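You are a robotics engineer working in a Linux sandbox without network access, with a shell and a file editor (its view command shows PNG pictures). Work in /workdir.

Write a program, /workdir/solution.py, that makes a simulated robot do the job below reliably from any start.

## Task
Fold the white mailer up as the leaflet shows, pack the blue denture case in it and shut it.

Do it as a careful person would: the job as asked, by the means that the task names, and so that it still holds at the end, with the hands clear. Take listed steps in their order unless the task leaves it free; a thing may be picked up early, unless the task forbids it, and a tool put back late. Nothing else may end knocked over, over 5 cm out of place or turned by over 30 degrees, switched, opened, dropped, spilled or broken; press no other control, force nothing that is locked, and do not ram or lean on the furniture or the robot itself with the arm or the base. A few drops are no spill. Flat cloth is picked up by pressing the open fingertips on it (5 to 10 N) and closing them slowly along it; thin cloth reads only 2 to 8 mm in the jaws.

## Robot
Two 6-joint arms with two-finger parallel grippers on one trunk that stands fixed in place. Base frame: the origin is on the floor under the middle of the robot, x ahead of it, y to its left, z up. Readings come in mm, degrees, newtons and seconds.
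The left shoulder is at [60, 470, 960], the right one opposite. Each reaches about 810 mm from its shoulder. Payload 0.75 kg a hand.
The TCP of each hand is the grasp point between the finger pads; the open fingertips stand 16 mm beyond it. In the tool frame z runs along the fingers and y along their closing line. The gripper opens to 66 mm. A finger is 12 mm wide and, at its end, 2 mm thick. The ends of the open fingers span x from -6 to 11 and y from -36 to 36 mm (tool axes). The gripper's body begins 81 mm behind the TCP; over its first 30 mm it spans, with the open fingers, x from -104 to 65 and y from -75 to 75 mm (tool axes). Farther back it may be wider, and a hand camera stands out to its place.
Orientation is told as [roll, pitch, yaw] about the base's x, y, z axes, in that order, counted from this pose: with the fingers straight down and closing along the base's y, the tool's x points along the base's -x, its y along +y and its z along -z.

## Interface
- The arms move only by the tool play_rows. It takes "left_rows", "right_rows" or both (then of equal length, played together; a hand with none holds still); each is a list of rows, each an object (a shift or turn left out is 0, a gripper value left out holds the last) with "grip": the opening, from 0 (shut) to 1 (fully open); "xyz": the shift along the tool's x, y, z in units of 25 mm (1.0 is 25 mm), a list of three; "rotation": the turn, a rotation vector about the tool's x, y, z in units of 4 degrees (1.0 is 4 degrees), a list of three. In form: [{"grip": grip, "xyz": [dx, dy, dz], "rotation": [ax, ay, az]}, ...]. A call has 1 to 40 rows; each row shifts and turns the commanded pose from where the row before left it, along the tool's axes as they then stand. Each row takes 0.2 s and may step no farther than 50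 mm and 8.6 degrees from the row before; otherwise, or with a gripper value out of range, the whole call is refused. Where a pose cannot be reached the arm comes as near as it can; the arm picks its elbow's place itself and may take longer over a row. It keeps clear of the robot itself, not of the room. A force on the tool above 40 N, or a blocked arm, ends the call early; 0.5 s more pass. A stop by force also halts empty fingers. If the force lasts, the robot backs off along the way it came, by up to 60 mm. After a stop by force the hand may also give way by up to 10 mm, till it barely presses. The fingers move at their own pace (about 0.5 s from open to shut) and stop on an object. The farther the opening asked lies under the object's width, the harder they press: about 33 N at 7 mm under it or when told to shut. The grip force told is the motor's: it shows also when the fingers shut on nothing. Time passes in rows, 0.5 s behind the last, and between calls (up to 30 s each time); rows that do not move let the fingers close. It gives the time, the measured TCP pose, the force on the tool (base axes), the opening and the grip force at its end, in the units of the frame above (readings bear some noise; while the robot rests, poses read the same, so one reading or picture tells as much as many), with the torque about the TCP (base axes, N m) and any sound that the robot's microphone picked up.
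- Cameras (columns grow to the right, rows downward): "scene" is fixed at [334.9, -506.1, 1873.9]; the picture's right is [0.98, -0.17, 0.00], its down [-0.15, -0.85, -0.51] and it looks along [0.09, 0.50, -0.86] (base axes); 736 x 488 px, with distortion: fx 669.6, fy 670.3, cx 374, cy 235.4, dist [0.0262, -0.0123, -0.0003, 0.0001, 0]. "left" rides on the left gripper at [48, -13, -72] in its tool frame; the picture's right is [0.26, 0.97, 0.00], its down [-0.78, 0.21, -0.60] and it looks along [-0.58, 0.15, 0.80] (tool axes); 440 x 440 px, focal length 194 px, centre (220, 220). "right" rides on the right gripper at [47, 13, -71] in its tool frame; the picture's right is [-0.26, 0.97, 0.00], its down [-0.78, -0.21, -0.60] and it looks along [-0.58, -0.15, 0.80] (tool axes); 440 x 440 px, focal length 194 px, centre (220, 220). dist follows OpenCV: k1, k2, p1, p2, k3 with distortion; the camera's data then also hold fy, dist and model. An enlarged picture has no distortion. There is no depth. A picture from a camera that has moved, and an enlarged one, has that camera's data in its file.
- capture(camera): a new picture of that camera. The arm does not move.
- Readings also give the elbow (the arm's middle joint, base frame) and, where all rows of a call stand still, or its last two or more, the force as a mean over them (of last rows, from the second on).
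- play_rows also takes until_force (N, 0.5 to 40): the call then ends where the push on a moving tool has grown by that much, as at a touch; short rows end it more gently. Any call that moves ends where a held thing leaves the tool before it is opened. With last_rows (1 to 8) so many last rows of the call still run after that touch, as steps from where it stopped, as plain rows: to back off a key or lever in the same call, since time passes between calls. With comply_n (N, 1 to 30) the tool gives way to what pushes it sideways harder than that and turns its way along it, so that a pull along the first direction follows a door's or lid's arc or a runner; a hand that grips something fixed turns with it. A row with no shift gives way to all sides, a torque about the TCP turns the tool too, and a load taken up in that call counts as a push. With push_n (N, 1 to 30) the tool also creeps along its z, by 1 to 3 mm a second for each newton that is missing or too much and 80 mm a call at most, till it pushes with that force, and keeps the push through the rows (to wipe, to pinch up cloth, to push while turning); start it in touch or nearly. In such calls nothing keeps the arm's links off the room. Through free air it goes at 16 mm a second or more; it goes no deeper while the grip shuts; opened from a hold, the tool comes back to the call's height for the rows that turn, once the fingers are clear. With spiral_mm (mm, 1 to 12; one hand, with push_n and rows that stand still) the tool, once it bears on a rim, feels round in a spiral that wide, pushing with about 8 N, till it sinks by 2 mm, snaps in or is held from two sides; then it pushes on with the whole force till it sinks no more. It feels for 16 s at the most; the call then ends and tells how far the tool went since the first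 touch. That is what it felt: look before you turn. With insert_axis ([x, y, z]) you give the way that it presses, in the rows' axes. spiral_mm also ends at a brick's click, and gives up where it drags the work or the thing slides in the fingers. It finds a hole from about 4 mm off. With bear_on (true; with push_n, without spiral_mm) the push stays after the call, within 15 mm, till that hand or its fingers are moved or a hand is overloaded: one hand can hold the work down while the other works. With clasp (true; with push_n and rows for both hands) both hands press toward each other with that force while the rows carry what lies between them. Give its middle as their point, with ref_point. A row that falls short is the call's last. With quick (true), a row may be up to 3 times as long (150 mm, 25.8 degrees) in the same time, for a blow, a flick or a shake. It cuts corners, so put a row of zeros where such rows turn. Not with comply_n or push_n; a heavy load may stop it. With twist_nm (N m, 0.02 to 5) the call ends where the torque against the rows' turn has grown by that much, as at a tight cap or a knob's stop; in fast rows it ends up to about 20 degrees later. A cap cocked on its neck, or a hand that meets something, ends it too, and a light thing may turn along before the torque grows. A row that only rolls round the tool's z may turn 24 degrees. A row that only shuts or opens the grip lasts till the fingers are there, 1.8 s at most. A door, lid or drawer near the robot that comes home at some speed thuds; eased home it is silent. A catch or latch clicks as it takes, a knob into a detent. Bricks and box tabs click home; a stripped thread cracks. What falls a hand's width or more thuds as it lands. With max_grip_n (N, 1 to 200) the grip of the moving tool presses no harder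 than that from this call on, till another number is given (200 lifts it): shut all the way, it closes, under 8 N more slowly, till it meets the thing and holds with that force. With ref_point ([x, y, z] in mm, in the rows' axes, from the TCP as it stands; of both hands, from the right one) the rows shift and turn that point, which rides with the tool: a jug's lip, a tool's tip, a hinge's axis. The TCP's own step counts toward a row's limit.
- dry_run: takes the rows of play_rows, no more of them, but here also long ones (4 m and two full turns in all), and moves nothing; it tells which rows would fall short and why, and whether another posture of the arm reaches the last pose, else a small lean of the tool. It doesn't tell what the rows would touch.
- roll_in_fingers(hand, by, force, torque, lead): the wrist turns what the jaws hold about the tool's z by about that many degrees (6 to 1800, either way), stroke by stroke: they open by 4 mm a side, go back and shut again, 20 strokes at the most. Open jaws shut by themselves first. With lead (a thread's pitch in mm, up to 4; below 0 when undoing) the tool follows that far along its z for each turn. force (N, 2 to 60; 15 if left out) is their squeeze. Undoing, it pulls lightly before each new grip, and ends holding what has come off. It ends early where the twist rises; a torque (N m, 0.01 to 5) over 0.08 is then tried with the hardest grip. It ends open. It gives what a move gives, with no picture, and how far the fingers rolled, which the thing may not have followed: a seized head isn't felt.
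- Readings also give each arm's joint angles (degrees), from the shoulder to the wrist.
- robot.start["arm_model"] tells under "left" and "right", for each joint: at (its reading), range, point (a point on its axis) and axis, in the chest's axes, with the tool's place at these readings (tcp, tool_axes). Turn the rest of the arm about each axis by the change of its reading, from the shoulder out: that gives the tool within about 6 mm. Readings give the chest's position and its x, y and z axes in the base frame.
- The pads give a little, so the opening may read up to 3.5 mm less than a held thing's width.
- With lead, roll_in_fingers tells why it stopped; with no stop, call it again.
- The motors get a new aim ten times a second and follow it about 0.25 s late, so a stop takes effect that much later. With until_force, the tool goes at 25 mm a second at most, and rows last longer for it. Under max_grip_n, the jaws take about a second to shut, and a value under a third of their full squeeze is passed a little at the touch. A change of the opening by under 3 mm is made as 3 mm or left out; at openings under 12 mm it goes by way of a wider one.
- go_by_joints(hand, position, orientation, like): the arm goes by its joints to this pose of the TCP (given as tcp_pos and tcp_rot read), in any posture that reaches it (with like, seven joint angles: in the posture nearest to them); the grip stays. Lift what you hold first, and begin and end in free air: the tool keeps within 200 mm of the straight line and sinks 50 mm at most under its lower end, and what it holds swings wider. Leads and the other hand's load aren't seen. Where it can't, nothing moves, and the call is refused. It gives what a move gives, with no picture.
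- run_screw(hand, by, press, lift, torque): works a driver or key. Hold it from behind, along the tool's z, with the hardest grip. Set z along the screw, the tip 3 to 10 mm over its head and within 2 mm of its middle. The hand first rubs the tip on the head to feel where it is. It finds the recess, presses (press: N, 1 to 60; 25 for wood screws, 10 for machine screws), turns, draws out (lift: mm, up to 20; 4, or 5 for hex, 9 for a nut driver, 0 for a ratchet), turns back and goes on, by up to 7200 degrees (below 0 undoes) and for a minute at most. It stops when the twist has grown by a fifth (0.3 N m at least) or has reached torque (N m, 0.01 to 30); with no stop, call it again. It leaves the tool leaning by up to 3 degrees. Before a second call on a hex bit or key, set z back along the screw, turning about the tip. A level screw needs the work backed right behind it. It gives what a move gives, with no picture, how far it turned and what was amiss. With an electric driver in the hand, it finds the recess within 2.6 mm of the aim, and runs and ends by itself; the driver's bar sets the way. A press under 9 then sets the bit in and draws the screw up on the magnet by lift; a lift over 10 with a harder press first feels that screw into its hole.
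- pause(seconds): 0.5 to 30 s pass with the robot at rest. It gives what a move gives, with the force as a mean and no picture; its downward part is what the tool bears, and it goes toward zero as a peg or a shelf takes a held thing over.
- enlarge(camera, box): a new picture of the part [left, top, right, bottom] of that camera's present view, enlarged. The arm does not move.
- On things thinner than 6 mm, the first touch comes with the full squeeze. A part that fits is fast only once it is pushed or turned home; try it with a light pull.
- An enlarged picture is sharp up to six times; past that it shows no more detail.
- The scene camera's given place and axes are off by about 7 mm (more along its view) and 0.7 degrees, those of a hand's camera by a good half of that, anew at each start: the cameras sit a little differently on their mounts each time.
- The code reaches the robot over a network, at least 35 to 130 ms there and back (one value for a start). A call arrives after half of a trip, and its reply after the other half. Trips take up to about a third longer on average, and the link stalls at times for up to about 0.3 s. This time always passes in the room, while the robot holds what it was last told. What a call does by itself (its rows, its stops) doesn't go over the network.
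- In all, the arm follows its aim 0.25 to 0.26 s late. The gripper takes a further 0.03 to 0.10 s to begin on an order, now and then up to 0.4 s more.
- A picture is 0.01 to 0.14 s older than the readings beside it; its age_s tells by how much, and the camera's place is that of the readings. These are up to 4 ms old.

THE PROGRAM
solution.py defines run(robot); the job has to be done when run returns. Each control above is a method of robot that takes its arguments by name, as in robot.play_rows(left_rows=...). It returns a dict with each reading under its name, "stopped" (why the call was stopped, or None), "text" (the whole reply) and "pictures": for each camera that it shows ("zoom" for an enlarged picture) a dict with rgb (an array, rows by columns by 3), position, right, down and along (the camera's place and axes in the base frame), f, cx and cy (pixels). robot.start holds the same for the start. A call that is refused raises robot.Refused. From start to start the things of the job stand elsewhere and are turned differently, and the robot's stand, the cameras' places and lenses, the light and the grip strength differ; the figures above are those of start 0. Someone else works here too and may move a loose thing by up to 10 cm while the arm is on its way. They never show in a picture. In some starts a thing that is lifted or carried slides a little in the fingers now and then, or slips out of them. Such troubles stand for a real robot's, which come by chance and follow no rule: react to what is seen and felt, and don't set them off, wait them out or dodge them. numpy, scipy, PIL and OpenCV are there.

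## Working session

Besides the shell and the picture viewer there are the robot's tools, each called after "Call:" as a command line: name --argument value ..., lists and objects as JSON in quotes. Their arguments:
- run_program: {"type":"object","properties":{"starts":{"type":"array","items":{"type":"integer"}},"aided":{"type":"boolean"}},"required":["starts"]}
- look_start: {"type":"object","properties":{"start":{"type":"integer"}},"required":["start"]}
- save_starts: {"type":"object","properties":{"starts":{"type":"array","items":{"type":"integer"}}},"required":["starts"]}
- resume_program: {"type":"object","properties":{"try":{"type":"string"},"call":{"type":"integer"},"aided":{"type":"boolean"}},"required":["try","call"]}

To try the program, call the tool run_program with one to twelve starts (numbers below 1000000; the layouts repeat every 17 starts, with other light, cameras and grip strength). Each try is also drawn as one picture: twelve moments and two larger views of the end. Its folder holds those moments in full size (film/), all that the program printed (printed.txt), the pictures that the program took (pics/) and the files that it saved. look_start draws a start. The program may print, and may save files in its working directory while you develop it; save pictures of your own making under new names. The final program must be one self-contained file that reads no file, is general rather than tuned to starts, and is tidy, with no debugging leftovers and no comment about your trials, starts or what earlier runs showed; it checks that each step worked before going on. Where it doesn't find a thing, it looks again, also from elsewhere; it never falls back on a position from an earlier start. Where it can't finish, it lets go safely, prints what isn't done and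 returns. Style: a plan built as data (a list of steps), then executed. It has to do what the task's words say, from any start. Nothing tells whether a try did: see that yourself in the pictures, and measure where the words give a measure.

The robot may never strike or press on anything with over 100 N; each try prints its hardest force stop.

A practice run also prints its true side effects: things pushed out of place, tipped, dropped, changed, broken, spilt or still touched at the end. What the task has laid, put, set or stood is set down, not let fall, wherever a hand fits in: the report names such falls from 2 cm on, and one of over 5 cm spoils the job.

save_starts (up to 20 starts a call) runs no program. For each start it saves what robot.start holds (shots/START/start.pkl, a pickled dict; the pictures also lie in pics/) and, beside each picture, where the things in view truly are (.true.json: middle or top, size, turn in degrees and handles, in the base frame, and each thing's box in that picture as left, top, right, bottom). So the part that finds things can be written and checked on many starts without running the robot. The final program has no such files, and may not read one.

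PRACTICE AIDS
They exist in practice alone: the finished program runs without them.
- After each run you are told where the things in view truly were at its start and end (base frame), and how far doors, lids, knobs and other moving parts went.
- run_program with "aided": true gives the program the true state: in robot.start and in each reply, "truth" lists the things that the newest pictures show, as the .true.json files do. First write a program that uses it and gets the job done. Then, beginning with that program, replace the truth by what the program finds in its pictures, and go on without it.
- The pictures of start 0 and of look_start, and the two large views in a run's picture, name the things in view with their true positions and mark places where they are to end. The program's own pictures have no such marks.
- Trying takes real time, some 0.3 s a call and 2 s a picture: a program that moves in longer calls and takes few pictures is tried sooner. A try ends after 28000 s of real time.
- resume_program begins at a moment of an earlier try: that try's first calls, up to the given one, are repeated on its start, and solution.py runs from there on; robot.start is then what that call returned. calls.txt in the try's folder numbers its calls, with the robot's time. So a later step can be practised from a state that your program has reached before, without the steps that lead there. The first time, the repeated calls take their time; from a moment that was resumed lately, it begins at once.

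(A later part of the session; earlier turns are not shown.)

```bash
cd /workdir; cat src/c_arm.py src/e_job.py
```

```text
# ---------------------------------------------------------------- moving the arms

SAG = np.array([0.0, 0.15, 0.15, 1.0, 0.6, 0.0])  # degrees per N m of the arm's own weight
STIFFNESS = np.radians([43.0, 265.0, 227.0, 10.0, 37.0, 10.0])  # N m per degree
STICTION = np.array([0.21, 0.15, 0.3, 0.13, 0.1, 0.28])  # degrees
STICTION_PER_LOAD = np.array([0.0, 0.068, 0.0, 0.0, 0.0, 0.0])
ROW_MM, ROW_DEGREES, MOST_ROWS = 48.0, 8.3, 40
NO_PUSH = np.zeros(3)


class Failure(Exception):
    """A step could not be done."""


@dataclass
class Way:
    """A pose on a hand's way, the force that its fingertip is to exert there and the pace of getting there."""
    tool: np.ndarray
    push: np.ndarray = field(default_factory=lambda: NO_PUSH)
    pace: float = 25.0
    opening: float = None


class Arm:
    """One arm: its readings, its commanded pose, and how its soft joints lag behind their command."""

    def __init__(self, hand, reply):
        self.hand = hand
        self.side = -1 if hand == "left" else 1
        self.offsets = np.zeros(6)
        self.read(reply)
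        self.goal = self.joints
        self.command = forward(hand, self.reading)
        self.trim = np.zeros(6)
        self.sense = np.zeros(6)
        self.push = NO_PUSH
        self.point = TIP
        self.opening = 66.0

    def read(self, reply):
        a, s = reply[self.hand + "_joint angles"], self.side
        coarse = np.array([s * a[0], a[1], a[3], s * a[4], a[5], s * a[6]])
        fine = nearest_posture(self.hand, read_pose(reply, self.hand), coarse)
        self.reading = (coarse + fine) / 2 if fine is not None and np.abs(fine - coarse).max() < 0.2 else coarse
        self.width = reply[self.hand + "_grip_width"]
        self.force = np.array(reply[self.hand + "_contact_force"])

    @property
    def joints(self):
        return self.reading + self.offsets

    @property
    def tool(self):
        return forward(self.hand, self.joints)

    @property
    def aimed(self):
        return forward(self.hand, self.goal)

    def told_joints(self, q):
        s = self.side
        return [float(v) for v in (s * q[0], q[1], 0.0, q[2], s * q[3], q[4], s * q[5])]

    def order(self, q, push=NO_PUSH):
        """The joint command under which the arm rests at q and exerts this force."""
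        weight = gravity_torques(self.hand, q)
        lag = SAG * weight + self.trim - self.sense * (STICTION + STICTION_PER_LOAD * np.abs(weight))
        load = joint_torques(self.hand, q, place(forward(self.hand, q), self.point), push) / STIFFNESS
        return np.clip(q - self.offsets - lag + load, JOINT_LOW + 0.3, JOINT_HIGH - 0.3)

    def trace(self, ways):
        """Joint postures, pushes and openings along a way, one for each row."""
        out, q, tool, push = [], self.goal, self.aimed, self.push
        for way in ways:
            far, turned = gap(tool, way.tool)
            count = int(max(1, np.ceil(far / way.pace - 0.01), np.ceil(turned / 6.0)))
            for k in range(1, count + 1):
                q = nearest_posture(self.hand, blend(tool, way.tool, k / count), q)
                if q is None or (q < JOINT_LOW).any() or (q > JOINT_HIGH).any():
                    raise Failure(f"the {self.hand} arm cannot follow its way")
                out.append((q, push + (way.push - push) * k / count, way.opening))
            tool, push = way.tool, way.push
        return out

    def sweep(self, q, opening=None):
        """A trace straight through joint space."""
        far, turned = gap(self.aimed, forward(self.hand, q))
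        count = int(max(1, np.ceil(far / 36.0), np.ceil(turned / 7.0), np.ceil(np.abs(q - self.goal).max() / 7.0)))
        return [(self.goal + (q - self.goal) * k / count, NO_PUSH, opening) for k in range(1, count + 1)]

    def rows(self, trace):
        """Rows that take the arm along a trace; the arm's state is moved on to its end."""
        rows = []
        for q, push, opening in trace:
            self.sense = np.where(np.abs(q - self.goal) > 0.04, np.sign(q - self.goal), self.sense)
            self.goal, self.push = q, push
            start, end = self.command, forward(self.hand, self.order(q, push))
            far, turned = gap(start, end)
            count = int(max(1, np.ceil(far / ROW_MM), np.ceil(turned / ROW_DEGREES)))
            for k in range(1, count + 1):
                target = blend(start, end, k / count)
                step = inverse(self.command) @ target
                rows.append({"xyz": [float(v) for v in step[:3, 3] / 25.0],
                             "rotation": [float(v) for v in rotation_vector(step[:3, :3]) / 4.0]})
                self.command = target
            if opening is not None:
                self.opening = opening
                rows[-count]["grip"] = float(np.clip(opening / 66.0, 0.0, 1.0))
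        return rows


class Rig:
    """Both arms."""

    def __init__(self, robot):
        self.robot = robot
        self.arms = {hand: Arm(hand, robot.start) for hand in HANDS}

    def take(self, reply):
        for arm in self.arms.values():
            arm.read(reply)
        return reply

    def play(self, traces, **options):
        rows = {hand: self.arms[hand].rows(trace) for hand, trace in traces.items()}
        length = max(len(r) for r in rows.values())
        for first in range(0, length, MOST_ROWS):
            part = {hand + "_rows": (r + [{"xyz": [0, 0, 0]}] * (length - len(r)))[first:first + MOST_ROWS]
                    for hand, r in rows.items()}
            reply = self.take(self.robot.play_rows(**part, **options))
            if reply["stopped"] or "out of reach" in reply["text"]:
                for hand in traces:
                    arm = self.arms[hand]
                    arm.command, arm.goal, arm.push = forward(hand, arm.reading), arm.joints, NO_PUSH
                raise Failure("an arm was stopped on its way")

    def move(self, hand, *ways, **options):
        self.play({hand: self.arms[hand].trace(ways)}, **options)

    def settle(self, hand, within=0.8, tries=3):
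        """In free air, trim the command until the fingertip is where it is meant to be."""
        arm = self.arms[hand]
        for _ in range(tries):
            if np.linalg.norm(place(arm.tool, arm.point) - place(arm.aimed, arm.point)) < within:
                break
            miss = arm.goal - arm.joints
            off = np.abs(miss) > 0.06
            arm.trim = arm.trim - miss * off
            arm.sense = np.where(off, np.sign(miss), arm.sense)
            self.play({hand: [(arm.goal, arm.push, None)]})

    def jump(self, hand, q):
        """Go by joints, through free air."""
        arm = self.arms[hand]
        arm.trim, arm.sense = np.zeros(6), np.sign(q - arm.joints)
        order = arm.order(q)
        target = forward(hand, order)
        self.take(self.robot.go_by_joints(hand=hand, position=[float(v) for v in target[:3, 3]],
                                          orientation=[float(v) for v in told_angles(target)],
                                          like=arm.told_joints(order)))
        arm.command, arm.goal, arm.push = target, q, NO_PUSH


# ---------------------------------------------------------------- handling the mailer

READY = {"left": np.array([-25.0, -22.0, 112.0, 0.0, 75.0, 0.0]), "right": np.array([25.0, -22.0, 112.0, 0.0, 75.0, 0.0])}
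MIRROR = {"left": -1, "right": 1}
OTHER = {"left": "right", "right": "left"}


def mirror_attitude(angles, side):
    heading, lean, roll = angles
    return (heading, lean, roll) if side > 0 else (180 - heading, lean, -roll)


def easy_posture(hand, tool, margin=4.0):
    """The posture with the wrist bent forward, if the tool pose can be reached so."""
    options = postures(hand, tool)
    if options and (options[0] > JOINT_LOW + margin).all() and (options[0] < JOINT_HIGH - margin).all():
        return options[0]
    return None


@dataclass
class Key:
    """A moment of a fold: the creases' angles, and the tool's attitude and opening at it."""
    angles: tuple
    attitude: tuple
    opening: float = 0.0
    force: float = 0.0


def between_keys(keys, step=9.0):
    out = [keys[0]]
    for a, b in zip(keys, keys[1:]):
        count = max(1, int(np.ceil(np.abs(np.subtract(b.angles, a.angles)).sum() / step)))
        for share in np.arange(1, count + 1) / count:
            out.append(Key(*(np.add(u, np.subtract(v, u) * share) for u, v in zip(vars(a).values(), vars(b).values()))))
    return out


class Bench:
    """The arms at work on the mailer, with what is known of its place and its creases."""

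    def __init__(self, rig):
        self.rig = rig
        self.box = np.eye(4)
        self.angles = dict.fromkeys(CREASES, 0.0)

    def at(self, point, axes, tip=TIP):
        """The tool pose that puts a fingertip at a point; point and axes are in the mailer frame."""
        return self.box @ pose(axes, np.asarray(point, float) - axes @ tip)

    def shifted(self, tool, offset):
        return pose(tool[:3, :3], tool[:3, 3] + self.box[:3, :3] @ offset)

    def touch(self, panel, spot, angles, key, finger):
        """The way point at which a finger just touches a panel's outer face, with its tip over a spot of it."""
        frame = panel_frames({**self.angles, **angles})[panel]
        axes, tip = attitude(*key.attitude), fingertip(finger, key.opening)
        flat = (finger_edges(finger, key.opening) - tip) @ axes.T @ frame[:3, :3] + (*spot, 0.0)
        depth = flat[inside_outline(PANELS[panel][3], flat), 2].max()
        return Way(self.at(place(frame, (*spot, -depth)), axes, tip), key.force * self.box[:3, :3] @ frame[:3, 2],
                   pace=12.0, opening=key.opening)

    def travel(self, hand, tool, opening=None):
        """Through free air to a pose."""
        q = easy_posture(hand, tool)
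        if q is None:
            raise Failure(f"the {hand} arm cannot reach its work")
        self.rig.play({hand: self.rig.arms[hand].sweep(q, opening)})

    def approach(self, hand, tool, offsets, opening, tip=TIP):
        """Come up to a pose by way of places beside it, and stop exactly at the last of them."""
        self.rig.arms[hand].point = tip
        stops = [self.shifted(tool, offset) for offset in offsets]
        self.travel(hand, stops[0], opening)
        if len(stops) > 1:
            self.rig.move(hand, *(Way(stop) for stop in stops[1:]))
        self.rig.settle(hand)

    def withdraw(self, hand, offsets, rest=True):
        arm = self.rig.arms[hand]
        self.rig.move(hand, *(Way(self.shifted(arm.aimed, offset), pace=20.0) for offset in offsets))
        if rest:
            self.rest(hand)

    def rest(self, hand):
        self.rig.play({hand: self.rig.arms[hand].sweep(READY[hand])})

    def press(self, hand, spot, angles, opening, force):
        """Hold a flat panel down with both fingertips."""
        axes = attitude(*angles)
        low = ((finger_edges(0, opening, np.zeros(1)) - TIP) @ axes.T)[:, 2].min()
        tool = self.at((*spot, CARD - low), axes)
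        back = -axes[:, 2]
        self.approach(hand, tool, [90 * back + (0, 0, 20), 8 * back], opening)
        self.rig.move(hand, Way(tool, pace=5.0), Way(tool, -force * UP))

    def unpress(self, hand, rest=True):
        arm = self.rig.arms[hand]
        back = -self.box[:3, :3].T @ arm.aimed[:3, 2]
        self.withdraw(hand, [(0, 0, 0), (0, 0, 5), 90 * back + (0, 0, 20)], rest)

    def on_front_wall(self, x, angle, sway, roll, radius=26.0):
        """The tool pose for holding the front wall from above, swayed in the wall's plane."""
        frame = panel_frames({"front": angle})["front"]
        along = frame[:3, :3] @ (np.sin(np.radians(sway)), np.cos(np.radians(sway)), 0.0)
        return self.at(place(frame, (x, -FLOOR_Y - radius, CARD / 2)), aim(along, roll * frame[:3, 2]))

    def grip(self, hand, tool, opening=26.0, back=80.0):
        away = -self.box[:3, :3].T @ tool[:3, 2]
        self.approach(hand, tool, [(back + 30) * away, 12 * away], opening)
        self.rig.move(hand, Way(tool, pace=8.0))
        self.rig.move(hand, Way(tool, opening=0.0), Way(tool), Way(tool))

    def ungrip(self, hand, opening=24.0, back=100.0, rest=True):
        tool = self.rig.arms[hand].aimed
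        self.rig.move(hand, Way(tool), Way(tool, opening=opening), Way(tool))
        self.withdraw(hand, [-back * self.box[:3, :3].T @ tool[:3, 2]], rest)

    def arc(self, panel, spot, creases, keys, finger):
        return [self.touch(panel, spot, dict(zip(creases, key.angles)), key, finger) for key in between_keys(keys)]
```

```bash
cd /workdir; cat dev/seq.py; cat dev/log.py
```

```text
def front_wall(b,say,P):
    b.press('left',(P('hx',-26,8),14),P('hold',(-40,34,0),(15,7,25)),0,20); say('hold')
    A=P('A',(128,53,100),(6,3,10)); A1=P('A1',(127,53,104),(12,8,15)); spot=(P('x',35,8),-90)
    keys=[Key((0,),A,36,0),Key((15,),A,36,3),Key((140,),A1,36,4)]
    ways=b.arc('front',spot,('front',),keys,-1)
    b.approach('right',ways[0].tool,[(30,-40,90),(20,-35,-3),(0,0,-6)],36,fingertip(-1,36)); say('under')
    b.rig.move('right',*ways); say('front')
    b.rig.take(b.rig.robot.pause(seconds=14))
    b.rig.move('right',*b.arc('front',spot,('front',),[Key((140,),A1,36),Key((78,),A1,36)],-1)); b.angles['front']=83
    b.withdraw('right',[(5,-20,8),(20,-30,80)],rest=False); say('front off')
    b.unpress('left'); say('unpress')
def tipped(B,y,t):
    r=turn((1,0,0),-t); p=np.array([0,y,0.]); return B@pose(r,p-r@p)
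def carry(b,hand,boxes,pace=20,share=1):
    T=b.rig.arms[hand].aimed; rel=inverse(b.box)@T; ways=[]
    for Bk in boxes: w=Way(pose(blend(T,Bk@rel,share)[:3,:3],(Bk@rel)[:3,3]),pace=pace); w.tag=dict(box=Bk); ways.append(w)
    b.rig.move(hand,*ways); b.box=boxes[-1]
def back_wall_1(b,say,P):
    B=b.box; a0=b.angles['front']; sw=P('sway',-5,8); x=P('gx',24,5)
    b.grip('right',b.on_front_wall(x,a0,sw,1)); say('grip')
    carry(b,'right',[tipped(B,251,t) for t in(5,10,15)],share=.6); say('tilt')
    tilted=b.box; b.box=B
    spot=(-56,152); A0=P('A0',(-24,60,-92),(6,1,4)); A1=P('A1',(-42,60,-30),(10,5,10)); b.also=('left wing',)
    keys=[Key((7,),A0,60,0),Key((15,),A0,60,.5),Key((86,),A1,60,1.5)]
    ways=b.arc('lid',spot,('back',),keys,1); ax=attitude(*A0); first=b.at((*spot,5),ax,fingertip(1,60)); back=-unit(ax[:,2]*(1,1,0))
    pre=[b.shifted(first,o) for o in [100*back+(0,0,70),75*back+(0,0,3),(0,0,0)]]
    b.box=tilted; b.rig.arms['left'].point=fingertip(1,60); b.travel('left',pre[0],60); b.rig.move('left',Way(pre[1])); b.rig.settle('left')
    if hasattr(b.rig,'touch'): b.rig.touch['left']=('left wing','lid')
    b.rig.move('left',Way(pre[2],pace=12)); say('under wing')
    carry(b,'right',[tipped(B,251,t) for t in(10,5,0)],share=.6); b.ungrip('right',rest=False); say('let down')
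    b.press('right',(P('hx',45,8),P('hy',-2,3)),P('hold',(120,23,120),(15,6,30)),0,20); say('hold')
    for k in range(0,len(ways),3): b.rig.move('left',*ways[k:k+3]); say('back 1')
    b.rig.take(b.rig.robot.pause(seconds=10))
    b.rig.move('left',*b.arc('lid',spot,('back',),[Key((86,),A1,60),Key((40,),tuple(np.add(A0,0.4*np.subtract(A1,A0))),60)],1)); b.angles['back']=47
    away=-b.box[:3,:3].T@b.rig.arms['left'].aimed[:3,2]
    b.withdraw('left',[75*away,90*away+(0,0,40)]); say('back off')
    b.unpress('right'); say('unpress')
def back_wall_2(b,say,P):
    b.press('right',(165,20),P('hold',(128,38,0),(15,7,30)),0,22); say('hold'); b.also=('left wing',)
    spot=(P('x',-48,5),158); A0=P('A0',(-41,67,-14),(10,5,25)); A1=P('A1',(-43,45,-18),(15,10,25))
    keys=[Key((44,),A0,0,0),Key((60,),A0,0,1.5),Key((145,),A1,0,2)]
    ways=b.arc('lid',spot,('back',),keys,0); away=-attitude(*A0)[:,2]
    if hasattr(b.rig,'touch'): b.rig.touch['left']=('left wing','lid')
    b.approach('left',ways[0].tool,[110*away+(-20,0,60),90*away+(0,8,-6),(0,8,-6)],0); say('behind')
    b.rig.move('left',*ways); say('back 2')
    b.rig.take(b.rig.robot.pause(seconds=14))
    b.rig.move('left',*b.arc('lid',spot,('back',),[Key((145,),A1),Key((76,),tuple(np.add(A0,0.2*np.subtract(A1,A0))))],0)); b.angles['back']=87
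    b.withdraw('left',[(-20,15,0),(-110,30,70)]); say('back off')
    b.unpress('right'); say('unpress')

def drag(b,target,spots=dict(left=(-105,10),right=(105,10)),force=5):
    rel={}
    for h in HANDS:
        d=b.box[:3,:3].T@(place(b.box,(*spots[h],0))-SHOULDER[h])
        b.press(h,spots[h],(np.degrees(np.arctan2(d[1],d[0])),22,0),0,force); rel[h]=b.rig.arms[h].aimed
    far,turned=gap(b.box,target); n=int(max(1,far/10,turned/3)); tr_={}
    for h in HANDS:
        p0=place(b.box,(*spots[h],0)); P=[place(blend(b.box,target,k/n),(*spots[h],0)) for k in range(n+1)]
        ways=[Way(pose(rel[h][:3,:3],rel[h][:3,3]+q-p0),force*(0.5*unit(q-p+1e-6)-UP),pace=99) for p,q in zip(P,P[1:])]
        tr_[h]=b.rig.arms[h].trace(ways)
    b.rig.play(tr_); b.box=target
    for h in HANDS: b.unpress(h)
WORK=pose(turn_z(-80),(390,65,740.))
def side_name(s): return 'right' if s>0 else 'left'
def hold_wall(b,hand,P,x=30,push=10):
    s=MIRROR[hand]; a=b.angles['front']
    b.grip(hand,b.on_front_wall(s*P('gx',x,5),a,-s*P('sway',15,3),s))
def bear(b,hand,push): b.rig.move(hand,Way(b.rig.arms[hand].aimed,-push*UP))
def to_work(b,say,P):
    hold_wall(b,'right',P); say('grip'); B=b.box; up=pose(position=(0,0,1.5))
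    carry(b,'right',[up@blend(B,WORK,k/5) for k in range(6)]+[WORK]); say('carried')
def lerp(a,b,t): return tuple(np.add(a,t*np.subtract(b,a)))
def mx(v,s): return np.array([s*v[0],*v[1:]],float)
def back_ear(b,say,P,s=1):
    h=side_name(s); n=h+' back ear'; spot=(s*111,P('bz',76,3)); m=lambda A:mirror_attitude(A,s)
    A0,A1,A2=P('B0',(195,45,28),(5,3,8)),P('B1',(180,50,40),(5,3,8)),P('B2',(172,56,55),(5,3,8))
    keys=[Key((-4,),m(A0)),Key((12,),m(A0),0,1),Key((85,),m(A1),0,1.5),Key((152,),m(A2),0,2)]
    ways=b.arc(n,spot,(n,),keys,0)
    b.approach(h,ways[0].tool,[mx((60,15,90),s),mx((30,8,15),s),(0,4,0)],0); say('at ear')
    b.rig.move(h,*ways); say('ear over')
    b.rig.take(b.rig.robot.pause(seconds=8))
    b.rig.move(h,*b.arc(n,spot,(n,),[Key((152,),m(A2)),Key((85,),m(A1)),Key((76,),m(A1))],0)); b.angles[n]=86
    b.withdraw(h,[mx((20,0,15),s),mx((70,-10,90),s)]); say('ear off')
def front_ear(b,say,P,s=1):
    h=side_name(s); n=h+' front ear'; spot=(s*109,-P('fz',80,3)); m=lambda A:mirror_attitude(A,s)
    A0,A1,A2=P('F0',(172,40,180),(5,3,8)),P('F1',(180,40,180),(5,3,8)),P('F2',(186,40,180),(5,3,8))
    keys=[Key((-4,),m(A0)),Key((12,),m(A0),0,1),Key((85,),m(A1),0,1.5),Key((152,),m(A2),0,2)]
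    ways=b.arc(n,spot,(n,),keys,0)
    b.approach(h,ways[0].tool,[mx((30,-15,70),s),(0,-4,0)],0); say('at ear')
    b.rig.move(h,*ways); say('ear over')
    b.rig.take(b.rig.robot.pause(seconds=8))
    b.rig.move(h,*b.arc(n,spot,(n,),[Key((152,),m(A2)),Key((85,),m(A1)),Key((76,),m(A1))],0)); b.angles[n]=86
    b.withdraw(h,[mx((20,0,15),s),mx((40,-10,70),s)]); say('ear off')
def ears(b,say,P):
    hold_wall(b,'right',P); bear(b,'right',10); say('grip')
    back_ear(b,say,P,-1); front_ear(b,say,P,-1); b.ungrip('right'); say('ungrip')
    hold_wall(b,'left',P); bear(b,'left',10); say('grip')
    back_ear(b,say,P,1); front_ear(b,say,P,1); b.ungrip('left'); say('ungrip')
def nudge(b,say,P,s=1):
    h=side_name(s); m=lambda A:mirror_attitude(A,s); A=P('N',(220,50,60),(5,3,8)); a0=b.angles['back']
    ways=b.arc(h+' wing',(s*92,142),('back',),[Key((58,),m(A)),Key((93,),m(A),0,.5)],0)
    b.approach(h,ways[0].tool,[mx((60,-10,50),s),mx((30,0,15),s),(0,0,0)],0); say('behind')
    b.rig.move(h,*ways); say('nudged'); b.angles['back']=83
    b.withdraw(h,[(0,20,0),mx((50,15,20),s)],rest=False); say('nudge off')
def rolled(B,s,t):
    r=turn(unit((-.7,-s,0)),t); p=np.array([-s*FLOOR_X,FLOOR_Y,0.]); return B@pose(r,p-r@p)
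def side_wall(b,say,P,s=1,first=False):
    h=side_name(s); o=OTHER[h]; B=b.box; m=lambda A:mirror_attitude(A,s); cr=(h+' outer',h+' top',h+' inner'); dry=hasattr(b.rig,'touch')
    hold=lambda a:b.on_front_wall(-s*P('gx',40,4),a,s*P('sway',21,4),-s,P('rad',35,3))
    b.grip(o,hold(b.angles['front'])); b.angles['front']=89; b.rig.move(o,Way(hold(89)))
    if first: bear(b,o,10); nudge(b,say,P,s); bear(b,o,0)
    say('grip')
    spot=(s*171,P('y',-5,3)); A0,A1,A2,A3,A4=P('A0',(182,46,13),(8,4,12)),P('A1',(187,36,-59),(10,6,10)),P('A2',(147,24,-118),(10,5,10)),P('A3',(137,22,-138),(8,4,8)),P('A4',(121,18),(8,3))
    A4=(*A4,A4[0]-270)
    keys=[Key((17,6,6),m(A0),0,.3),Key((88,10,8),m(A1),0,.7),Key((90,20,12),m(lerp(A1,A2,.4)),0,1.2),Key((90,55,12),m(A2),66,1.2),Key((90,88,12),m(A3),66,1.5),Key((90,88,45),m(A4),62,1.5)]; A5=P('A5',(100,15),(4,2)); A5=(*A5,A5[0]-270)
    def plan(): return b.arc(h+' inner',spot,cr,keys,-s)+[b.touch(h+' inner',(s*(171+11*t),spot[1]),dict(zip(cr,(90,87,45+33*t))),Key((),m(lerp(A4,A5,t)),62-26*t,1.5),-s) for t in(.25,.5,.75,1)]
    b.also=cr; ways=plan(); w0=ways[0].tool
    if dry: b.rig.touch[h]=cr
    pre=[b.shifted(w0,mx(v,s)) for v in[(60,5,50),(45,5,-2),(-3,0,-2)]]
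    carry(b,o,[rolled(B,s,t) for t in(5,10,16)]); say('tilted')
    b.rig.arms[h].point=fingertip(-s,0); b.travel(h,pre[0],0); b.rig.move(h,Way(pre[1]),Way(pre[2],pace=15)); b.rig.settle(h); say('under')
    if dry: b.angles[cr[0]]=20
    carry(b,o,[rolled(B,s,t) for t in(8,4,0)]); bear(b,o,15); say('lowered'); B=b.box
    if not dry: ways=plan()
    for k in range(0,len(ways),4):
        b.rig.move(h,*ways[k:k+4]); say('roll')
    T=b.rig.arms[h].aimed; mid=place(inverse(B)@T,TIP); end=b.at((s*74.5,mid[1],mid[2]),B[:3,:3].T@T[:3,:3])
    b.angles.update(dict.fromkeys(cr,90)); low=b.shifted(end,(0,0,-5))
    if dry: b.rig.touch[h]=cr+('floor',); b.rig.move(h,Way(end,opening=14))
    else:
        b.rig.move(h,Way(end,opening=0),Way(end),Way(end),Way(end)); say('pinched')
        b.rig.move(h,Way(end),Way(end),Way(end),max_grip_n=18)
        b.rig.move(h,Way(end,-24*UP),Way(low,-24*UP,pace=2),Way(low,-24*UP)); say('dragged')
    b.rig.move(h,Way(low),Way(low,opening=30),Way(low),Way(low),**({} if dry else dict(max_grip_n=200))); say('opened')
    ax=B[:3,:3].T@end[:3,:3]; b.withdraw(h,[-80*ax[:,2]],rest=False)
    press_top(b,say,P,s); b.withdraw(h,[(0,0,0),(0,0,10),mx((30,0,50),s)]); b.ungrip(o); say('side done')
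def press_top(b,say,P,s,force=20):
    h=side_name(s); ax=attitude(*mirror_attitude(P('T',(175,48,0),(8,3,5)),s)); E=(finger_edges(0,0,np.arange(0,40,.5))-TIP)@ax.T+(s*62,P('ty',-12,5),0)
    top=b.at((s*62,P('ty',-12,5),56.3-E[(s*E[:,0]>70)&(s*E[:,0]<80),2].min()),ax)
    b.approach(h,top,[mx((20,0,50),s),(0,0,8)],0); b.rig.move(h,Way(top,pace=4),Way(top,-force/2*UP),*[Way(top,-force*UP)]*3); say('pressed')
def wing(b,say,P,s=1):
    h=side_name(s); n=h+' wing'; spot=(s*94,P('v',138,2)); m=lambda A:mirror_attitude(A,s); l0=b.angles['lid']
    A0,A1,A2=P('W0',(200,50,40),(5,3,8)),P('W1',(170,52,30),(8,4,12)),P('W2',(150,56,30),(8,4,12))
    keys=[Key((-6,l0),m(A0)),Key((15,l0+8),m(A0),0,1),Key((90,l0),m(A1),0,2),Key((156,-7),m(A2),0,2)]
    ways=b.arc(n,spot,(n,'lid'),keys,0)
    b.approach(h,ways[0].tool,[mx((70,10,40),s),mx((40,8,15),s),(0,5,0)],0); say('at wing')
    for k in range(0,len(ways),5): b.rig.move(h,*ways[k:k+5]); say('wing')
    b.rig.take(b.rig.robot.pause(seconds=8))
    b.rig.move(h,*b.arc(n,spot,(n,'lid'),[Key((156,-7),m(A2)),Key((90,0),m(A1)),Key((76,0),m(A1))],0)); b.angles.update({n:88,'lid':0})
    b.withdraw(h,[mx((20,0,15),s),mx((70,-10,50),s)]); say('wing off')
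def wings(b,say,P):
    for s in(-1,1):
        o=side_name(-s); b.grip(o,b.on_front_wall(-s*P('gx',30,4),89,s*P('sway',15,4),-s,44),20); bear(b,o,15); say('grip')
        wing(b,say,P,s); b.ungrip(o,20); say('ungrip')
def hold_side(b,say,P,s=-1):
    h=side_name(s); A=mirror_attitude(P('H',(180,36,0),(8,3,5)),s); ax=attitude(*A); op=P('hop',30,0)
    low=((finger_edges(0,op,np.zeros(1))-TIP)@ax.T)[:,2].min(); top=b.at((s*76.5,P('hy',-5,5),56-low),ax)
    if hasattr(b.rig,'touch'): b.rig.touch[h]=(h+' top',h+' outer',h+' inner')
    b.approach(h,top,[mx((30,0,50),s),(0,0,8)],op); b.rig.move(h,Way(top,pace=4),Way(top,-8*UP),Way(top,-16*UP)); say('holding')
def on_tuck(b,lid,tuck,s,P):
    F=panel_frames({**b.angles,'lid':lid,'tuck':tuck})['tuck']; sw=np.radians(P('tsway',0,6))
    w=Way(b.at(place(F,(s*P('tx',10,5),TUCK_Y+20,CARD/2)),aim(F[:3,:3]@(np.sin(sw),-np.cos(sw),0),-s*F[:3,2]),TIP),pace=12); w.tag=dict(ang=dict(lid=lid,tuck=tuck),touch=('tuck',)); return w
def tuck(b,say,P,s=1):
    h=side_name(s); l0=b.angles['lid']; l1=P('l1',-6,2)
    if hasattr(b.rig,'touch'): b.rig.touch[h]=('tuck',)
    b.grip(h,on_tuck(b,l0,0,s,P).tool,40,20); say('tuck gripped')
    ways=[on_tuck(b,l0+(l1-l0)*t,105*t,s,P) for t in np.linspace(0,1,15)]
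    for k in(0,5,10): b.rig.move(h,*ways[k:k+5]); say('tuck')
    b.rig.take(b.rig.robot.pause(seconds=8))
    b.rig.move(h,*[on_tuck(b,l1+(0-l1)*t,105-45*t,s,P) for t in np.linspace(0,1,7)]); b.angles.update(lid=0,tuck=60)
    b.ungrip(h,40,50,rest=False); say('tuck off')
def shut(b,say,P,s=1):
    h=side_name(s); A=lambda l:mirror_attitude((90,l,P('roll',90,0)),s); x=s*P('sx',20,4); l0,t0=b.angles['lid'],b.angles['tuck']
    f=-int(np.sign(attitude(*A(0))[1,1]))
    keys=[Key((l0,t0-12),A(10),66),Key((12,110),A(10),66,2),Key((45,116),A(10),66,2),Key((62,116),A(10),66,2),Key((68,112),A(10),66,2)]
    ways=b.arc('tuck',(x,TUCK_Y+27),('lid','tuck'),keys,f)
    b.approach(h,ways[0].tool,[(0,-10,40),(0,0,5)],66,fingertip(f,66)); say('over tuck')
    for k in range(0,len(ways),3): b.rig.move(h,*ways[k:k+3]); say('shutting')
    b.also=('tuck','lid'); T=ways[-1].tool; ax=b.box[:3,:3].T@T[:3,:3]; tip=place(inverse(b.box)@T,fingertip(f,66)); F=panel_frames({**b.angles,'lid':68})['lid']
    op=float(np.clip(-place(inverse(F),tip)[2]/((F[:3,:3].T@(-f*ax[:,1]))[2]),30,66)); v=place(inverse(F),tip-f*op*ax[:,1])[1]; print('take over',op,v)
    b.rig.move(h,*[Way(b.at(tip,ax,fingertip(f,o)),ways[-1].push,opening=o) for o in np.linspace(66,op,4)]); say('taken over')
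    b.rig.arms[h].point=fingertip(-f,66)
    keys=[Key((69,),A(10),op,1),Key((70,),A(2),66,2),Key((80,),A(0),66,4),Key((90,),A(-3),66,6)]
    ways=[b.touch('lid',(x,v),dict(lid=k.angles[0],tuck=100 if k.angles[0]<85 else 90),k,-f) for k in between_keys(keys,5)]
    for w in ways: b.rig.move(h,w,w); say('down')
    for F_ in(12,20,28): b.rig.move(h,*[Way(ways[-1].tool,-F_*UP)]*3); say(f'push {F_}')
    b.withdraw(h,[(0,0,0),(0,0,8)],rest=False); say('off'); b.withdraw(h,[(0,0,80)]); say('shut')

import pickle
np.set_printoptions(precision=1,suppress=True,linewidth=220)
class Logged:
    def __init__(s,r):
        s._r=r; s.start=r.start; s.Refused=r.Refused; s.log=[]; s.n=0; s.last=r.start; s.truth={}; s._t(r.start)
    def _t(s,r):
        for t in r.get('truth',[]): s.truth[t['name'].replace('white mailer ','')]=t
    def __getattr__(s,name):
        f=getattr(s._r,name)
        def call(**kw):
            r=f(**kw); s.n+=1; s._t(r)
            if 'left_tcp_pos' in r: s.last=r
            s.log.append(dict(n=s.n,name=name,kw=kw,reply={k:v for k,v in r.items() if k!='pictures'},cams={c:{k:v for k,v in p.items() if k!='rgb'} for c,p in r.get('pictures',{}).items()}))
            extra=[l for l in r['text'].split('\n') if l and not l.startswith(('time_s','left_','right_','chest','left joints','right joints','stops so far'))]
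            if extra and name not in('capture','enlarge') and 'as much as was asked' not in extra[0]: print('   >>',s.n,extra)
            return r
        return call
    def note(s,**kw): s.log[-1].setdefault('note',{}).update(kw)
    def save(s): pickle.dump(s.log,open('log.pkl','wb'))
def short(n): return ''.join(w[0] for w in n.split()) if ' ' in n else n
def tr(L):
    T=L.truth; m=T.get('white mailer')
    return (f"{m['centre']} y{m['yaw']} t{m['tilt']} " if m else '')+' '.join(f"{short(k)}={t['now']:.0f}" for k,t in sorted(T.items()) if 'now' in t and abs(t['now'])>0.6)
def true_frame(L):
    T=L.truth; m=T['white mailer']; return pose(turn_z(m['yaw']),(m['centre'][0],m['centre'][1],740.))
def shot(robot,P,w=110):
    cam=robot.start['pictures']['scene'] if 'scene' in robot.start.get('pictures',{}) else robot.capture(camera='scene')['pictures']['scene']
    d=P-cam['position']; x=cam['cx']+cam['f']*(d@cam['right'])/(d@cam['along']); y=cam['cy']+cam['f']*(d@cam['down'])/(d@cam['along'])
    return robot.enlarge(camera='scene',box=[max(0,int(x-w)),max(0,int(y-w*.66)),min(736,int(x+w)),min(488,int(y+w*.66))])
def run(robot):
    L=Logged(robot)
    try: main(L)
    finally: L.save()
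def tool_at(B,P,R,point=TIP): 
    R=B[:3,:3]@R; return pose(R,place(B,P)-R@point)
def best(h,T):
    qs=[q for q in postures(h,T) if (q>JOINT_LOW+5).all() and (q<JOINT_HIGH-5).all()]
    return min(qs,key=lambda q:max(abs(q[3]),0.9*abs(q[5])))
def rep(L,rig,h,B,tag=''):
    a=rig.arms[h]; iB=inverse(B); p=place(iB@a.tool,a.point)
    print(tag,h[0],L.last['time_s'],'p',p,'err',p-place(iB@a.aimed,a.point),'F',iB[:3,:3]@a.force,tr(L))
CAL={10:dict(left=[0.96,-0.18,0.09,-1.67,0.51,-2.57],right=[-0.02,-0.29,0.5,1.21,-1.82,-0.92],shift=(-0.79,2.5,0),yaw=0.26)}
def setup(L,s=10):
    rig=Rig(L)
    for h in HANDS: rig.arms[h].offsets=np.array(CAL[s][h]); rig.arms[h].goal=rig.arms[h].joints
    return rig,lambda: true_frame(L)@pose(turn_z(CAL[s]['yaw']),CAL[s]['shift'])
def rebase(L,rig,up=50):
    rows={}
    for h in HANDS:
        a=rig.arms[h]; d=a.tool[:3,:3].T@[0,0,up/2/25]; rows[h+'_rows']=[{'xyz':[float(v) for v in d]}]*2
    rig.take(L.play_rows(**rows))
    for h in HANDS: rig.jump(h,rig.arms[h].joints); rig.arms[h].opening=rig.arms[h].width
PARK={'left':np.array([10,-20,110,0,80,0.]),'right':np.array([-10,-20,110,0,80,0.])}
def bench(L,s=10,resume=False):
    rig,box=setup(L,s); b=Bench(rig)
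    if resume:
        for h in HANDS:
            if resume is True or h in resume: rig.jump(h,READY[h] if resume is True else rig.arms[h].joints)
            rig.arms[h].opening=rig.arms[h].width
    def look(pic=True):
        if pic: L.capture(camera='scene')
        b.box=box()
        for k,t in L.truth.items():
            k=k.replace('wall top','top').replace(' wall','').replace('lid wing','wing').replace(' flap','')
            if k in b.angles and 'now' in t: b.angles[k]=t['now']
    def say(n):
        iB=inverse(b.box); print(f'[{L.n}] {n} t={L.last["time_s"]:.0f}',*[f"{h[0]}:e{place(iB@a.tool,a.point)-place(iB@a.aimed,a.point)} F{iB[:3,:3]@a.force}" for h,a in rig.arms.items() if np.abs(a.goal-READY[h]).max()>1],tr(L))
    return b,look,say
def P0(n,d,s): return d
def box_at(x,y,yaw): return pose(turn_z(yaw),(x,y,740.))
def raw(L,h,d,n=1,rot=(0,0,0),grip=None,still=1,**k):
    R=read_pose(L.last,h)[:3,:3]; rows=[{'xyz':[float(v) for v in R.T@np.array(d,float)/25/n],'rotation':[float(v) for v in R.T@np.array(rot,float)/4/n]} for _ in range(n)]+[{'xyz':[0,0,0]}]*still
    if grip is not None: rows[0]['grip']=grip/66
    return L.play_rows(**{h+'_rows':rows},**k)
```

```bash
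cd /workdir; cat dev/chk.py dev/dry.py dev/d1.py dev/d2.py dev/e13.py mk.sh
```

```text
# offline clearance checker
def _box(x0,x1,y0,y1,z0,z1):
    N=np.array([[-1,0,0],[1,0,0],[0,-1,0],[0,1,0],[0,0,-1],[0,0,1.]]); d=np.array([-x0,x1,-y0,y1,-z0,z1.__float__()])
    ax=[np.linspace(a,b,max(2,int((b-a)/12)+1)) for a,b in((x0,x1),(y0,y1),(z0,z1))]
    G=np.stack(np.meshgrid(*ax,indexing='ij'),-1).reshape(-1,3); return N,d,G[(G@N.T-d).max(1)>-1e-6]
BODY={'rail':_box(-19,19,-75,75,-102,-74),'flange':_box(-37,29,-45,45,-102,-95),'motor':_box(-65,12,-30,30,-134,-102),'box':_box(-116,-65,-26,26,-137,-93),
      'cam':_box(19,65,-38,38,-100,-70),'wrist':_box(-29,29,-29,29,-225,-134)}
def finger_poly(s,op):
    w=op/2; P=[((0,0,1),16),((0,0,-1),74),((-1,0,.397),2+.397*16),((1,0,.287),9.5+.287*16),((0,-s,-.096),-w-.096*16),((0,s,.445),w+2+.445*16),((0,s,0),w+25),((1,0,0),29),((-1,0,0),29)]
    N=np.array([p[0] for p in P],float); d=np.array([p[1] for p in P]); n=np.linalg.norm(N,axis=1); return N/n[:,None],d/n
def _panel_pts():
    out={}
    for k,(_,_,_,o) in PANELS.items():
        lo,hi=o.min(0),o.max(0); G=np.stack(np.meshgrid(np.arange(lo[0]+1,hi[0],5),np.arange(lo[1]+1,hi[1],5)),-1).reshape(-1,2); G=G[inside_outline(o,G)]
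        E=np.vstack([np.linspace(a,b,max(2,int(np.linalg.norm(b-a)/4))) for a,b in zip(o,np.roll(o,-1,0))]); G=np.vstack([G,E]); out[k]=np.c_[G,np.full(len(G),1.45)]
    return out
PP=_panel_pts(); PNAME=np.concatenate([[k]*len(v) for k,v in PP.items()])
def box_pts(B,ang):
    F=panel_frames(ang); return np.vstack([place(B@F[k],v) for k,v in PP.items()])
def arm_pts(h,q,op):
    T,P,_=chain(h,q); hp=np.vstack([b[2] for b in BODY.values()]+[finger_edges(0,op,np.arange(0,90,6.))])
    return T,place(T,hp),np.vstack([np.linspace(P[3],P[2],12),np.linspace(P[2],P[0],8)])
def sdf(T,op,pts,fingers=True,body=True):
    p=place(inverse(T),pts); parts=([(k,b[0],b[1]) for k,b in BODY.items()] if body else [])+([(f'f{s:+d}',*finger_poly(s,op)) for s in(-1,1)] if fingers else [])
    D=np.stack([(p@N.T-d).max(1) for _,N,d in parts],1); return D,[k for k,_,_ in parts]
def clear(h,q,op,B,ang,other=None,touch=(),c=None):
    """dict of clearances"""
    T,hp,links=arm_pts(h,q,op); out={}
    bp=box_pts(B,ang); near=np.linalg.norm(bp-place(T,(0,0,-70)),axis=1)<190; bp=bp[near]; nm=PNAME[near]
    if len(bp):
        D,parts=sdf(T,op,bp); D=D-1.45; Db=D[:,:-2]; i,j=np.unravel_index(Db.argmin(),Db.shape); out['body']=(Db[i,j],parts[j]+'/'+nm[i])
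        Df=D[:,-2:].copy(); only=[t for t in touch if isinstance(t,int)]; mk=np.isin(nm,[t for t in touch if isinstance(t,str)])
        if only and op>12: Df[mk,(only[0]+1)//2]=99
        else: Df[mk]=99
        None; i,j=np.unravel_index(Df.argmin(),Df.shape); out['fing']=(Df[i,j],parts[-2+j]+'/'+nm[i])
    nb=sum(len(b[2]) for b in BODY.values()); on=np.ones(len(hp),bool) if c is None else (hp[:,0]+hp[:,1]>c-15)
    z=np.where(on,hp[:,2]-740,99); out['bench']=(z[:nb].min(),''); out['tipz']=(z[nb:].min(),'')
    pl=lambda p:np.hypot(np.maximum(p[:,0]-185,0),np.maximum(p[:,2]-833,0))+np.minimum(np.maximum(p[:,0]-185,p[:,2]-833),0)
    out['plate']=(min(pl(hp).min(),pl(links[:16]).min()-30),'')
    lf=lambda p:((p[:,0]+p[:,1]-(800 if c is None else max(800,c+550)))/2**.5*-1)*.86+(p[:,2]-740)*.5
    k=(hp[:,0]-hp[:,1]<480)&(hp[:,2]<1020); out['leaf']=(lf(hp[k]).min() if k.any() else 99,'')
    if other is not None:
        oh='left' if h=='right' else 'right'; T2,hp2,l2=arm_pts(oh,*other); D,parts=sdf(T,op,hp2); i,j=np.unravel_index(D.argmin(),D.shape)
        d2=min(sdf(T,op,l2)[0].min()-32,sdf(T2,other[1],links)[0].min()-32,np.linalg.norm(links[:,None]-l2,axis=2).min()-64); out['arms']=(min(D[i,j],d2),parts[j] if D[i,j]<d2 else 'link')
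    m=np.minimum(q-JOINT_LOW,JOINT_HIGH-q); m[2]=q[2]-11.2-15; out['joint']=(m.min(),f'q{m.argmin()+1}'); out['sing']=(abs(q[4]),'')
    return out
WANT=dict(body=8,fing=3,bench=8,tipz=1.5,plate=15,leaf=20,arms=25,joint=8,sing=15)
def worst(list_):
    W={}
    for n,o in enumerate(list_):
        for k,v in o.items():
            if k not in W or v[0]<W[k][0]: W[k]=(v[0],v[1],n)
    return W
def show(W,N): return ' '.join(f"{'!' if v[0]<WANT[k] else ''}{k}={v[0]:.0f}"+(f"({v[1]}@{v[2]}/{N})" if v[0]<WANT[k]*1.0 else '') for k,v in W.items() if v[0]<3*WANT[k])
import glob,sys,pickle
for f in sorted(glob.glob('/workdir/src/[a-y]*.py')): exec(compile(open(f).read(),f,'exec'))
exec(open('/workdir/dev/chk.py').read())
np.set_printoptions(precision=0,suppress=True,linewidth=200)
START=pickle.load(open('/workdir/shots/10/start.pkl','rb'))
def clear2(r,c):
    o=clear(*r[:7],c=c); oh=OTHER[r[0]]
    if np.abs(r[5][0]-READY[oh]).max()>1:
        o2=clear(oh,*r[5],r[3],r[4],None,r[7],c)
        for k in('body','fing'):
            if k in o2 and o2[k][0]<o.get(k,(99,))[0]: o[k]=(o2[k][0],'OTHER '+o2[k][1])
    return o
class DryRobot:
    start=START
    def pause(s,**k): return None
class DryRig(Rig):
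    def __init__(s):
        super().__init__(DryRobot()); s.rec=[]; s.tags={}
        for h in HANDS: s.arms[h].goal=READY[h].copy()
    def take(s,r): return r
    def move(s,hand,*ways,**k):
        for w in ways:
            tag=getattr(w,'tag',None)
            if tag: s.b.angles.update(tag.get('ang',{})); s.b.box=tag.get('box',s.b.box); s.touch[hand]=tag.get('touch',s.touch[hand])
            s.play({hand:s.arms[hand].trace([w])})
    def play(s,traces,**k):
        for h,tr in traces.items():
            a=s.arms[h]
            for q,p,op in tr:
                a.goal,a.push=q,p
                if op is not None: a.opening=op
                o=s.arms[OTHER[h]]; s.rec.append((h,q,a.opening,s.b.box,dict(s.b.angles),(o.goal,o.opening),s.touch[h],s.touch[o.hand]))
    def settle(s,*a,**k): pass
class DryBench(Bench):
    def __init__(s,box,c=None,**ang):
        rig=DryRig(); super().__init__(rig); rig.b=s; rig.touch={h:() for h in HANDS}; s.box=box; s.c=c; s.angles.update(ang); s.quiet=False; s.also=()
    def touch(s,panel,spot,angles,key,finger):
        w=super().touch(panel,spot,angles,key,finger); w.tag=dict(ang=angles,touch=(panel,)+s.also+((finger,) if finger else ())); return w
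    def press(s,hand,spot,*a,**k): s.rig.touch[hand]=('floor','right inner','left inner'); super().press(hand,spot,*a,**k)
    def on_front_wall(s,*a,**k): s.rig.touch={h:('front',) for h in HANDS}; return super().on_front_wall(*a,**k)
    def report(s,name):
        rec=s.rig.rec; s.rig.rec=[]
        if not rec: return
        W=worst([clear2(r,s.c) for r in rec]); Q=np.array([r[1] for r in rec])
        if not s.quiet: print(f'{name:14s}',rec[-1][0][0],show(W,len(rec)),'| q',Q[-1])
        return W
def box_at(x,y,yaw): return pose(turn_z(yaw),(x,y,740.))
class Par:
    """P(name,default,sigma): tunable"""
    def __init__(s,val=None): s.val=val or {}; s.seen={}
    def __call__(s,n,d,sg):
        d=np.array(d,float); s.seen[n]=(d,np.zeros_like(d)+sg); v=s.val.get(n,d); return tuple(v) if v.ndim else float(v)
def cost_of(case,val,stride=2):
    P=Par(val); tot=0
    for b,fn in case():
        b.quiet=True
        try: fn(b,lambda n:None,P)
        except (Failure,ValueError): tot+=50/(1+len(b.rig.rec)/30)+20
        rec=b.rig.rec
        if rec:
            W=worst([clear2(r,b.c) for r in rec[::-stride]]); Q=np.array([r[1] for r in rec])
            tot+=sum(max(0,(WANT[k]*1.5-v[0])/max(WANT[k],6))**2*(0 if k=='tipz' and v[0]>0 else 1) for k,v in W.items())
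            tot+=(max(0,np.abs(Q[:,3]).max()-105)/25)**2+(max(0,np.abs(Q[:,5]).max()-145)/20)**2
    return tot+0.05*sum((((val.get(n,d)-d)/(sg+1e-9))**2).sum() for n,(d,sg) in P.seen.items()),P
def _job(v): return cost_of(_CASE,v)[0]
def optimise(case,gens=10,pop=16,seed=0):
    import multiprocessing as mp
    global _CASE; _CASE=case; rng=np.random.default_rng(seed); c0,P=cost_of(case,{}); best=(c0,{n:d for n,(d,_) in P.seen.items()}); mean=dict(best[1]); sc=1.0
    with mp.Pool(2) as pool:
        for g in range(gens):
            vs=[{n:mean[n]+sc*sg*rng.normal(size=d.shape) for n,(d,sg) in P.seen.items()} for _ in range(pop)]
            cs=pool.map(_job,vs); el=sorted(list(zip(cs,vs))+[best],key=lambda t:t[0])[:4]; best=el[0]
            mean={n:sum(w*v[n] for w,(_,v) in zip((.45,.27,.18,.1),el)) for n in mean}; sc*=0.86
    print('cost',round(c0,2),'->',round(best[0],2),{n:np.round(v).astype(int).tolist() for n,v in best[1].items()})
    run_case(case,best[1]); return best[1]
def run_case(case,val=None):
    for b,fn in case():
        print('--',b.box[:2,3])
        try: fn(b,b.report,Par(val))
        except Failure as e: b.report('FAILED'); print(e)
def scan_hold(hand,boxes,angs,spots,top=6,other=None,op=0,leans=(0,10,20,30,40,50)):
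    """best static holding attitudes"""
    out=[]
    for spot in spots:
      for hd in range(0,360,20):
        for lean in leans:
          for roll in (range(-180,180,30) if lean else [0]):
            sc=[]
            for B,c in boxes:
                ax=attitude(hd,lean,roll); q=easy_posture(hand,B@pose(ax,np.array([*spot,5.])-ax@TIP),12)
                if q is None or abs(q[3])>115 or abs(q[5])>155 or q[2]<40 or q[4]<18: break
                W=worst([clear(hand,q,op,B,a,other,('floor','right inner','left inner'),c) for a in angs]); sc.append(min((v[0]/WANT[k],k,v[1]) for k,v in W.items() if k not in('tipz','joint','sing')))
                if sc[-1][0]<-0.6: break
            else: out.append((min(sc),spot,(hd,lean,roll),q))
    for o in sorted(out,key=lambda t:-t[0][0])[:top]: print(round(o[0][0],2),o[0][1:],*o[1:])
GRID=[(hd,ln,ro) for ln in(0,10,20,30,40,50,60,70,80,90) for hd in(range(0,360,15) if ln else [180]) for ro in range(-180,180,20)]
GR=np.array([attitude(*g) for g in GRID])
def pen(W,q): return sum(max(0,(WANT[k]*1.5-v[0])/max(WANT[k],6))**2*(0 if k=='tipz' and v[0]>1 else 1) for k,v in W.items())+(max(0,abs(q[3])-110)/25)**2+(max(0,abs(q[5])-140)/20)**2
def _state_cost(k):
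    fn=_FN; C=np.full(len(GRID),1e3); Q=np.zeros((len(GRID),2,6))
    for i,g in enumerate(GRID):
        tot=0
        for j,s in enumerate(_SIDES):
            r=fn(k,mirror_attitude(g,s),s)
            if r is None: break
            h,tool,op,B,ang,other,touch,extra=r; q=easy_posture(h,tool,8)
            if q is None or q[4]<10 or extra>6: break
            tot+=pen(clear(h,q,op,B,ang,other,touch,None),q)+extra; Q[i,j]=q
            if tot>25: break
        else: C[i]=tot/len(_SIDES)
    return C,Q
def dp(fn,n,sides=(1,-1),w=1.0):
    import multiprocessing as mp
    global _FN,_SIDES; _FN,_SIDES=fn,sides
    with mp.Pool(2) as pool: R=pool.map(_state_cost,range(n))
    idx=[np.flatnonzero(C<999) for C,_ in R]
    if min(map(len,idx))==0: print('infeasible',[len(i) for i in idx]); return
    V=R[0][0][idx[0]]; back=[]
    for k in range(1,n):
        a,b=idx[k-1],idx[k]; ang=np.degrees(np.arccos(np.clip((np.einsum('aij,bij->ab',GR[a],GR[b])-1)/2,-1,1)))
        dq=np.abs(R[k-1][1][a][:,None]-R[k][1][b][None]).max((2,3)); M=V[:,None]+w*(ang/40)**2+(np.maximum(dq-60,0)/30)**2
        back.append(M.argmin(0)); V=M.min(0)+R[k][0][b]
    i=V.argmin(); tot=V[i]; path=[i]
    for bk in back[::-1]: i=bk[i]; path.append(i)
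    path=[idx[k][i] for k,i in enumerate(path[::-1])]
    print('dp',round(tot,1),[(GRID[i],round(R[k][0][i],1)) for k,i in enumerate(path)],'best each',[round(C.min(),1) for C,_ in R])
    return [GRID[i] for i in path]
def fold_fn(B,base,panel,spot,states,holder,finger=0,ops=None,flank=4,also=()):
    """panel/creases named with {s}; holder(s,b)->(q,op)"""
    def fn(k,att,s):
        h=side_name(s); b=Bench(None); b.box=B; b.angles.update({a.format(s=h,o=OTHER[h]):v for a,v in {**base,**states[k]}.items()})
        op=ops[k] if ops else 0; f=finger*s; sp=(s*spot[0],spot[1]); pn=panel.format(s=h)
        try: w=b.touch(pn,sp,{},Key((),att,op),f)
        except ValueError: return None
        depth=-place(inverse(B@panel_frames(b.angles)[pn])@w.tool,fingertip(f,op))[2]
        return h,w.tool,op,B,b.angles,holder(s,b),(pn,)+tuple(a.format(s=h) for a in also),(max(0,depth-flank)/6)**2
    return fn
exec(open('dev/dry.py').read()); exec(open('dev/seq.py').read())
E={f'{s} {e} ear':90 for s in('left','right') for e in('front','back')}
def case():
    yield DryBench(WORK,front=80,back=84,lid=5,**E),lambda b,say,P:side_wall(b,say,P,-1)
    yield DryBench(WORK,front=88,back=88,lid=5,**E,**{'left outer':90,'left top':90,'left inner':90}),lambda b,say,P:side_wall(b,say,P,1)
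run_case(case)
exec(open('dev/dry.py').read()); exec(open('dev/seq.py').read())
E={f'{s} {e}':90 for s in('left','right') for e in('front ear','back ear','outer','top','inner')}
Wg={'left wing':90,'right wing':90}
def fin(b,say,P): hold_side(b,say,P); tuck(b,say,P); shut(b,say,P)
def case():
    yield DryBench(WORK,front=89,back=89,lid=7,**E),wings
    yield DryBench(WORK,front=89,back=89,lid=0,**E,**Wg),fin
run_case(case)
def main(L):
    b,look,say=bench(L,resume=True); look()
    def say2(t):
        if t=='lowered': a=dict(b.angles); look(False); b.angles=a
        if t in('pinched','dragged','pressed'): T=L.truth; print(t,L.last['left_grip_width'],L.last['right_grip_width'],L.last['left_contact_force'],L.last['right_contact_force'],[T.get(f'{x} {k}',{}).get('now') for x in HANDS for k in('outer wall','wall top','inner wall')])
    side_wall(b,say2,P0,-1,True); look(); say('end')
    if b.angles['left inner']>80: side_wall(b,say2,P0,1); look(); say('end')
#!/bin/bash
cat src/[a-y]*.py dev/log.py dev/seq.py dev/$1.py > solution.py
python3 -m py_compile solution.py && rm -rf __pycache__
```

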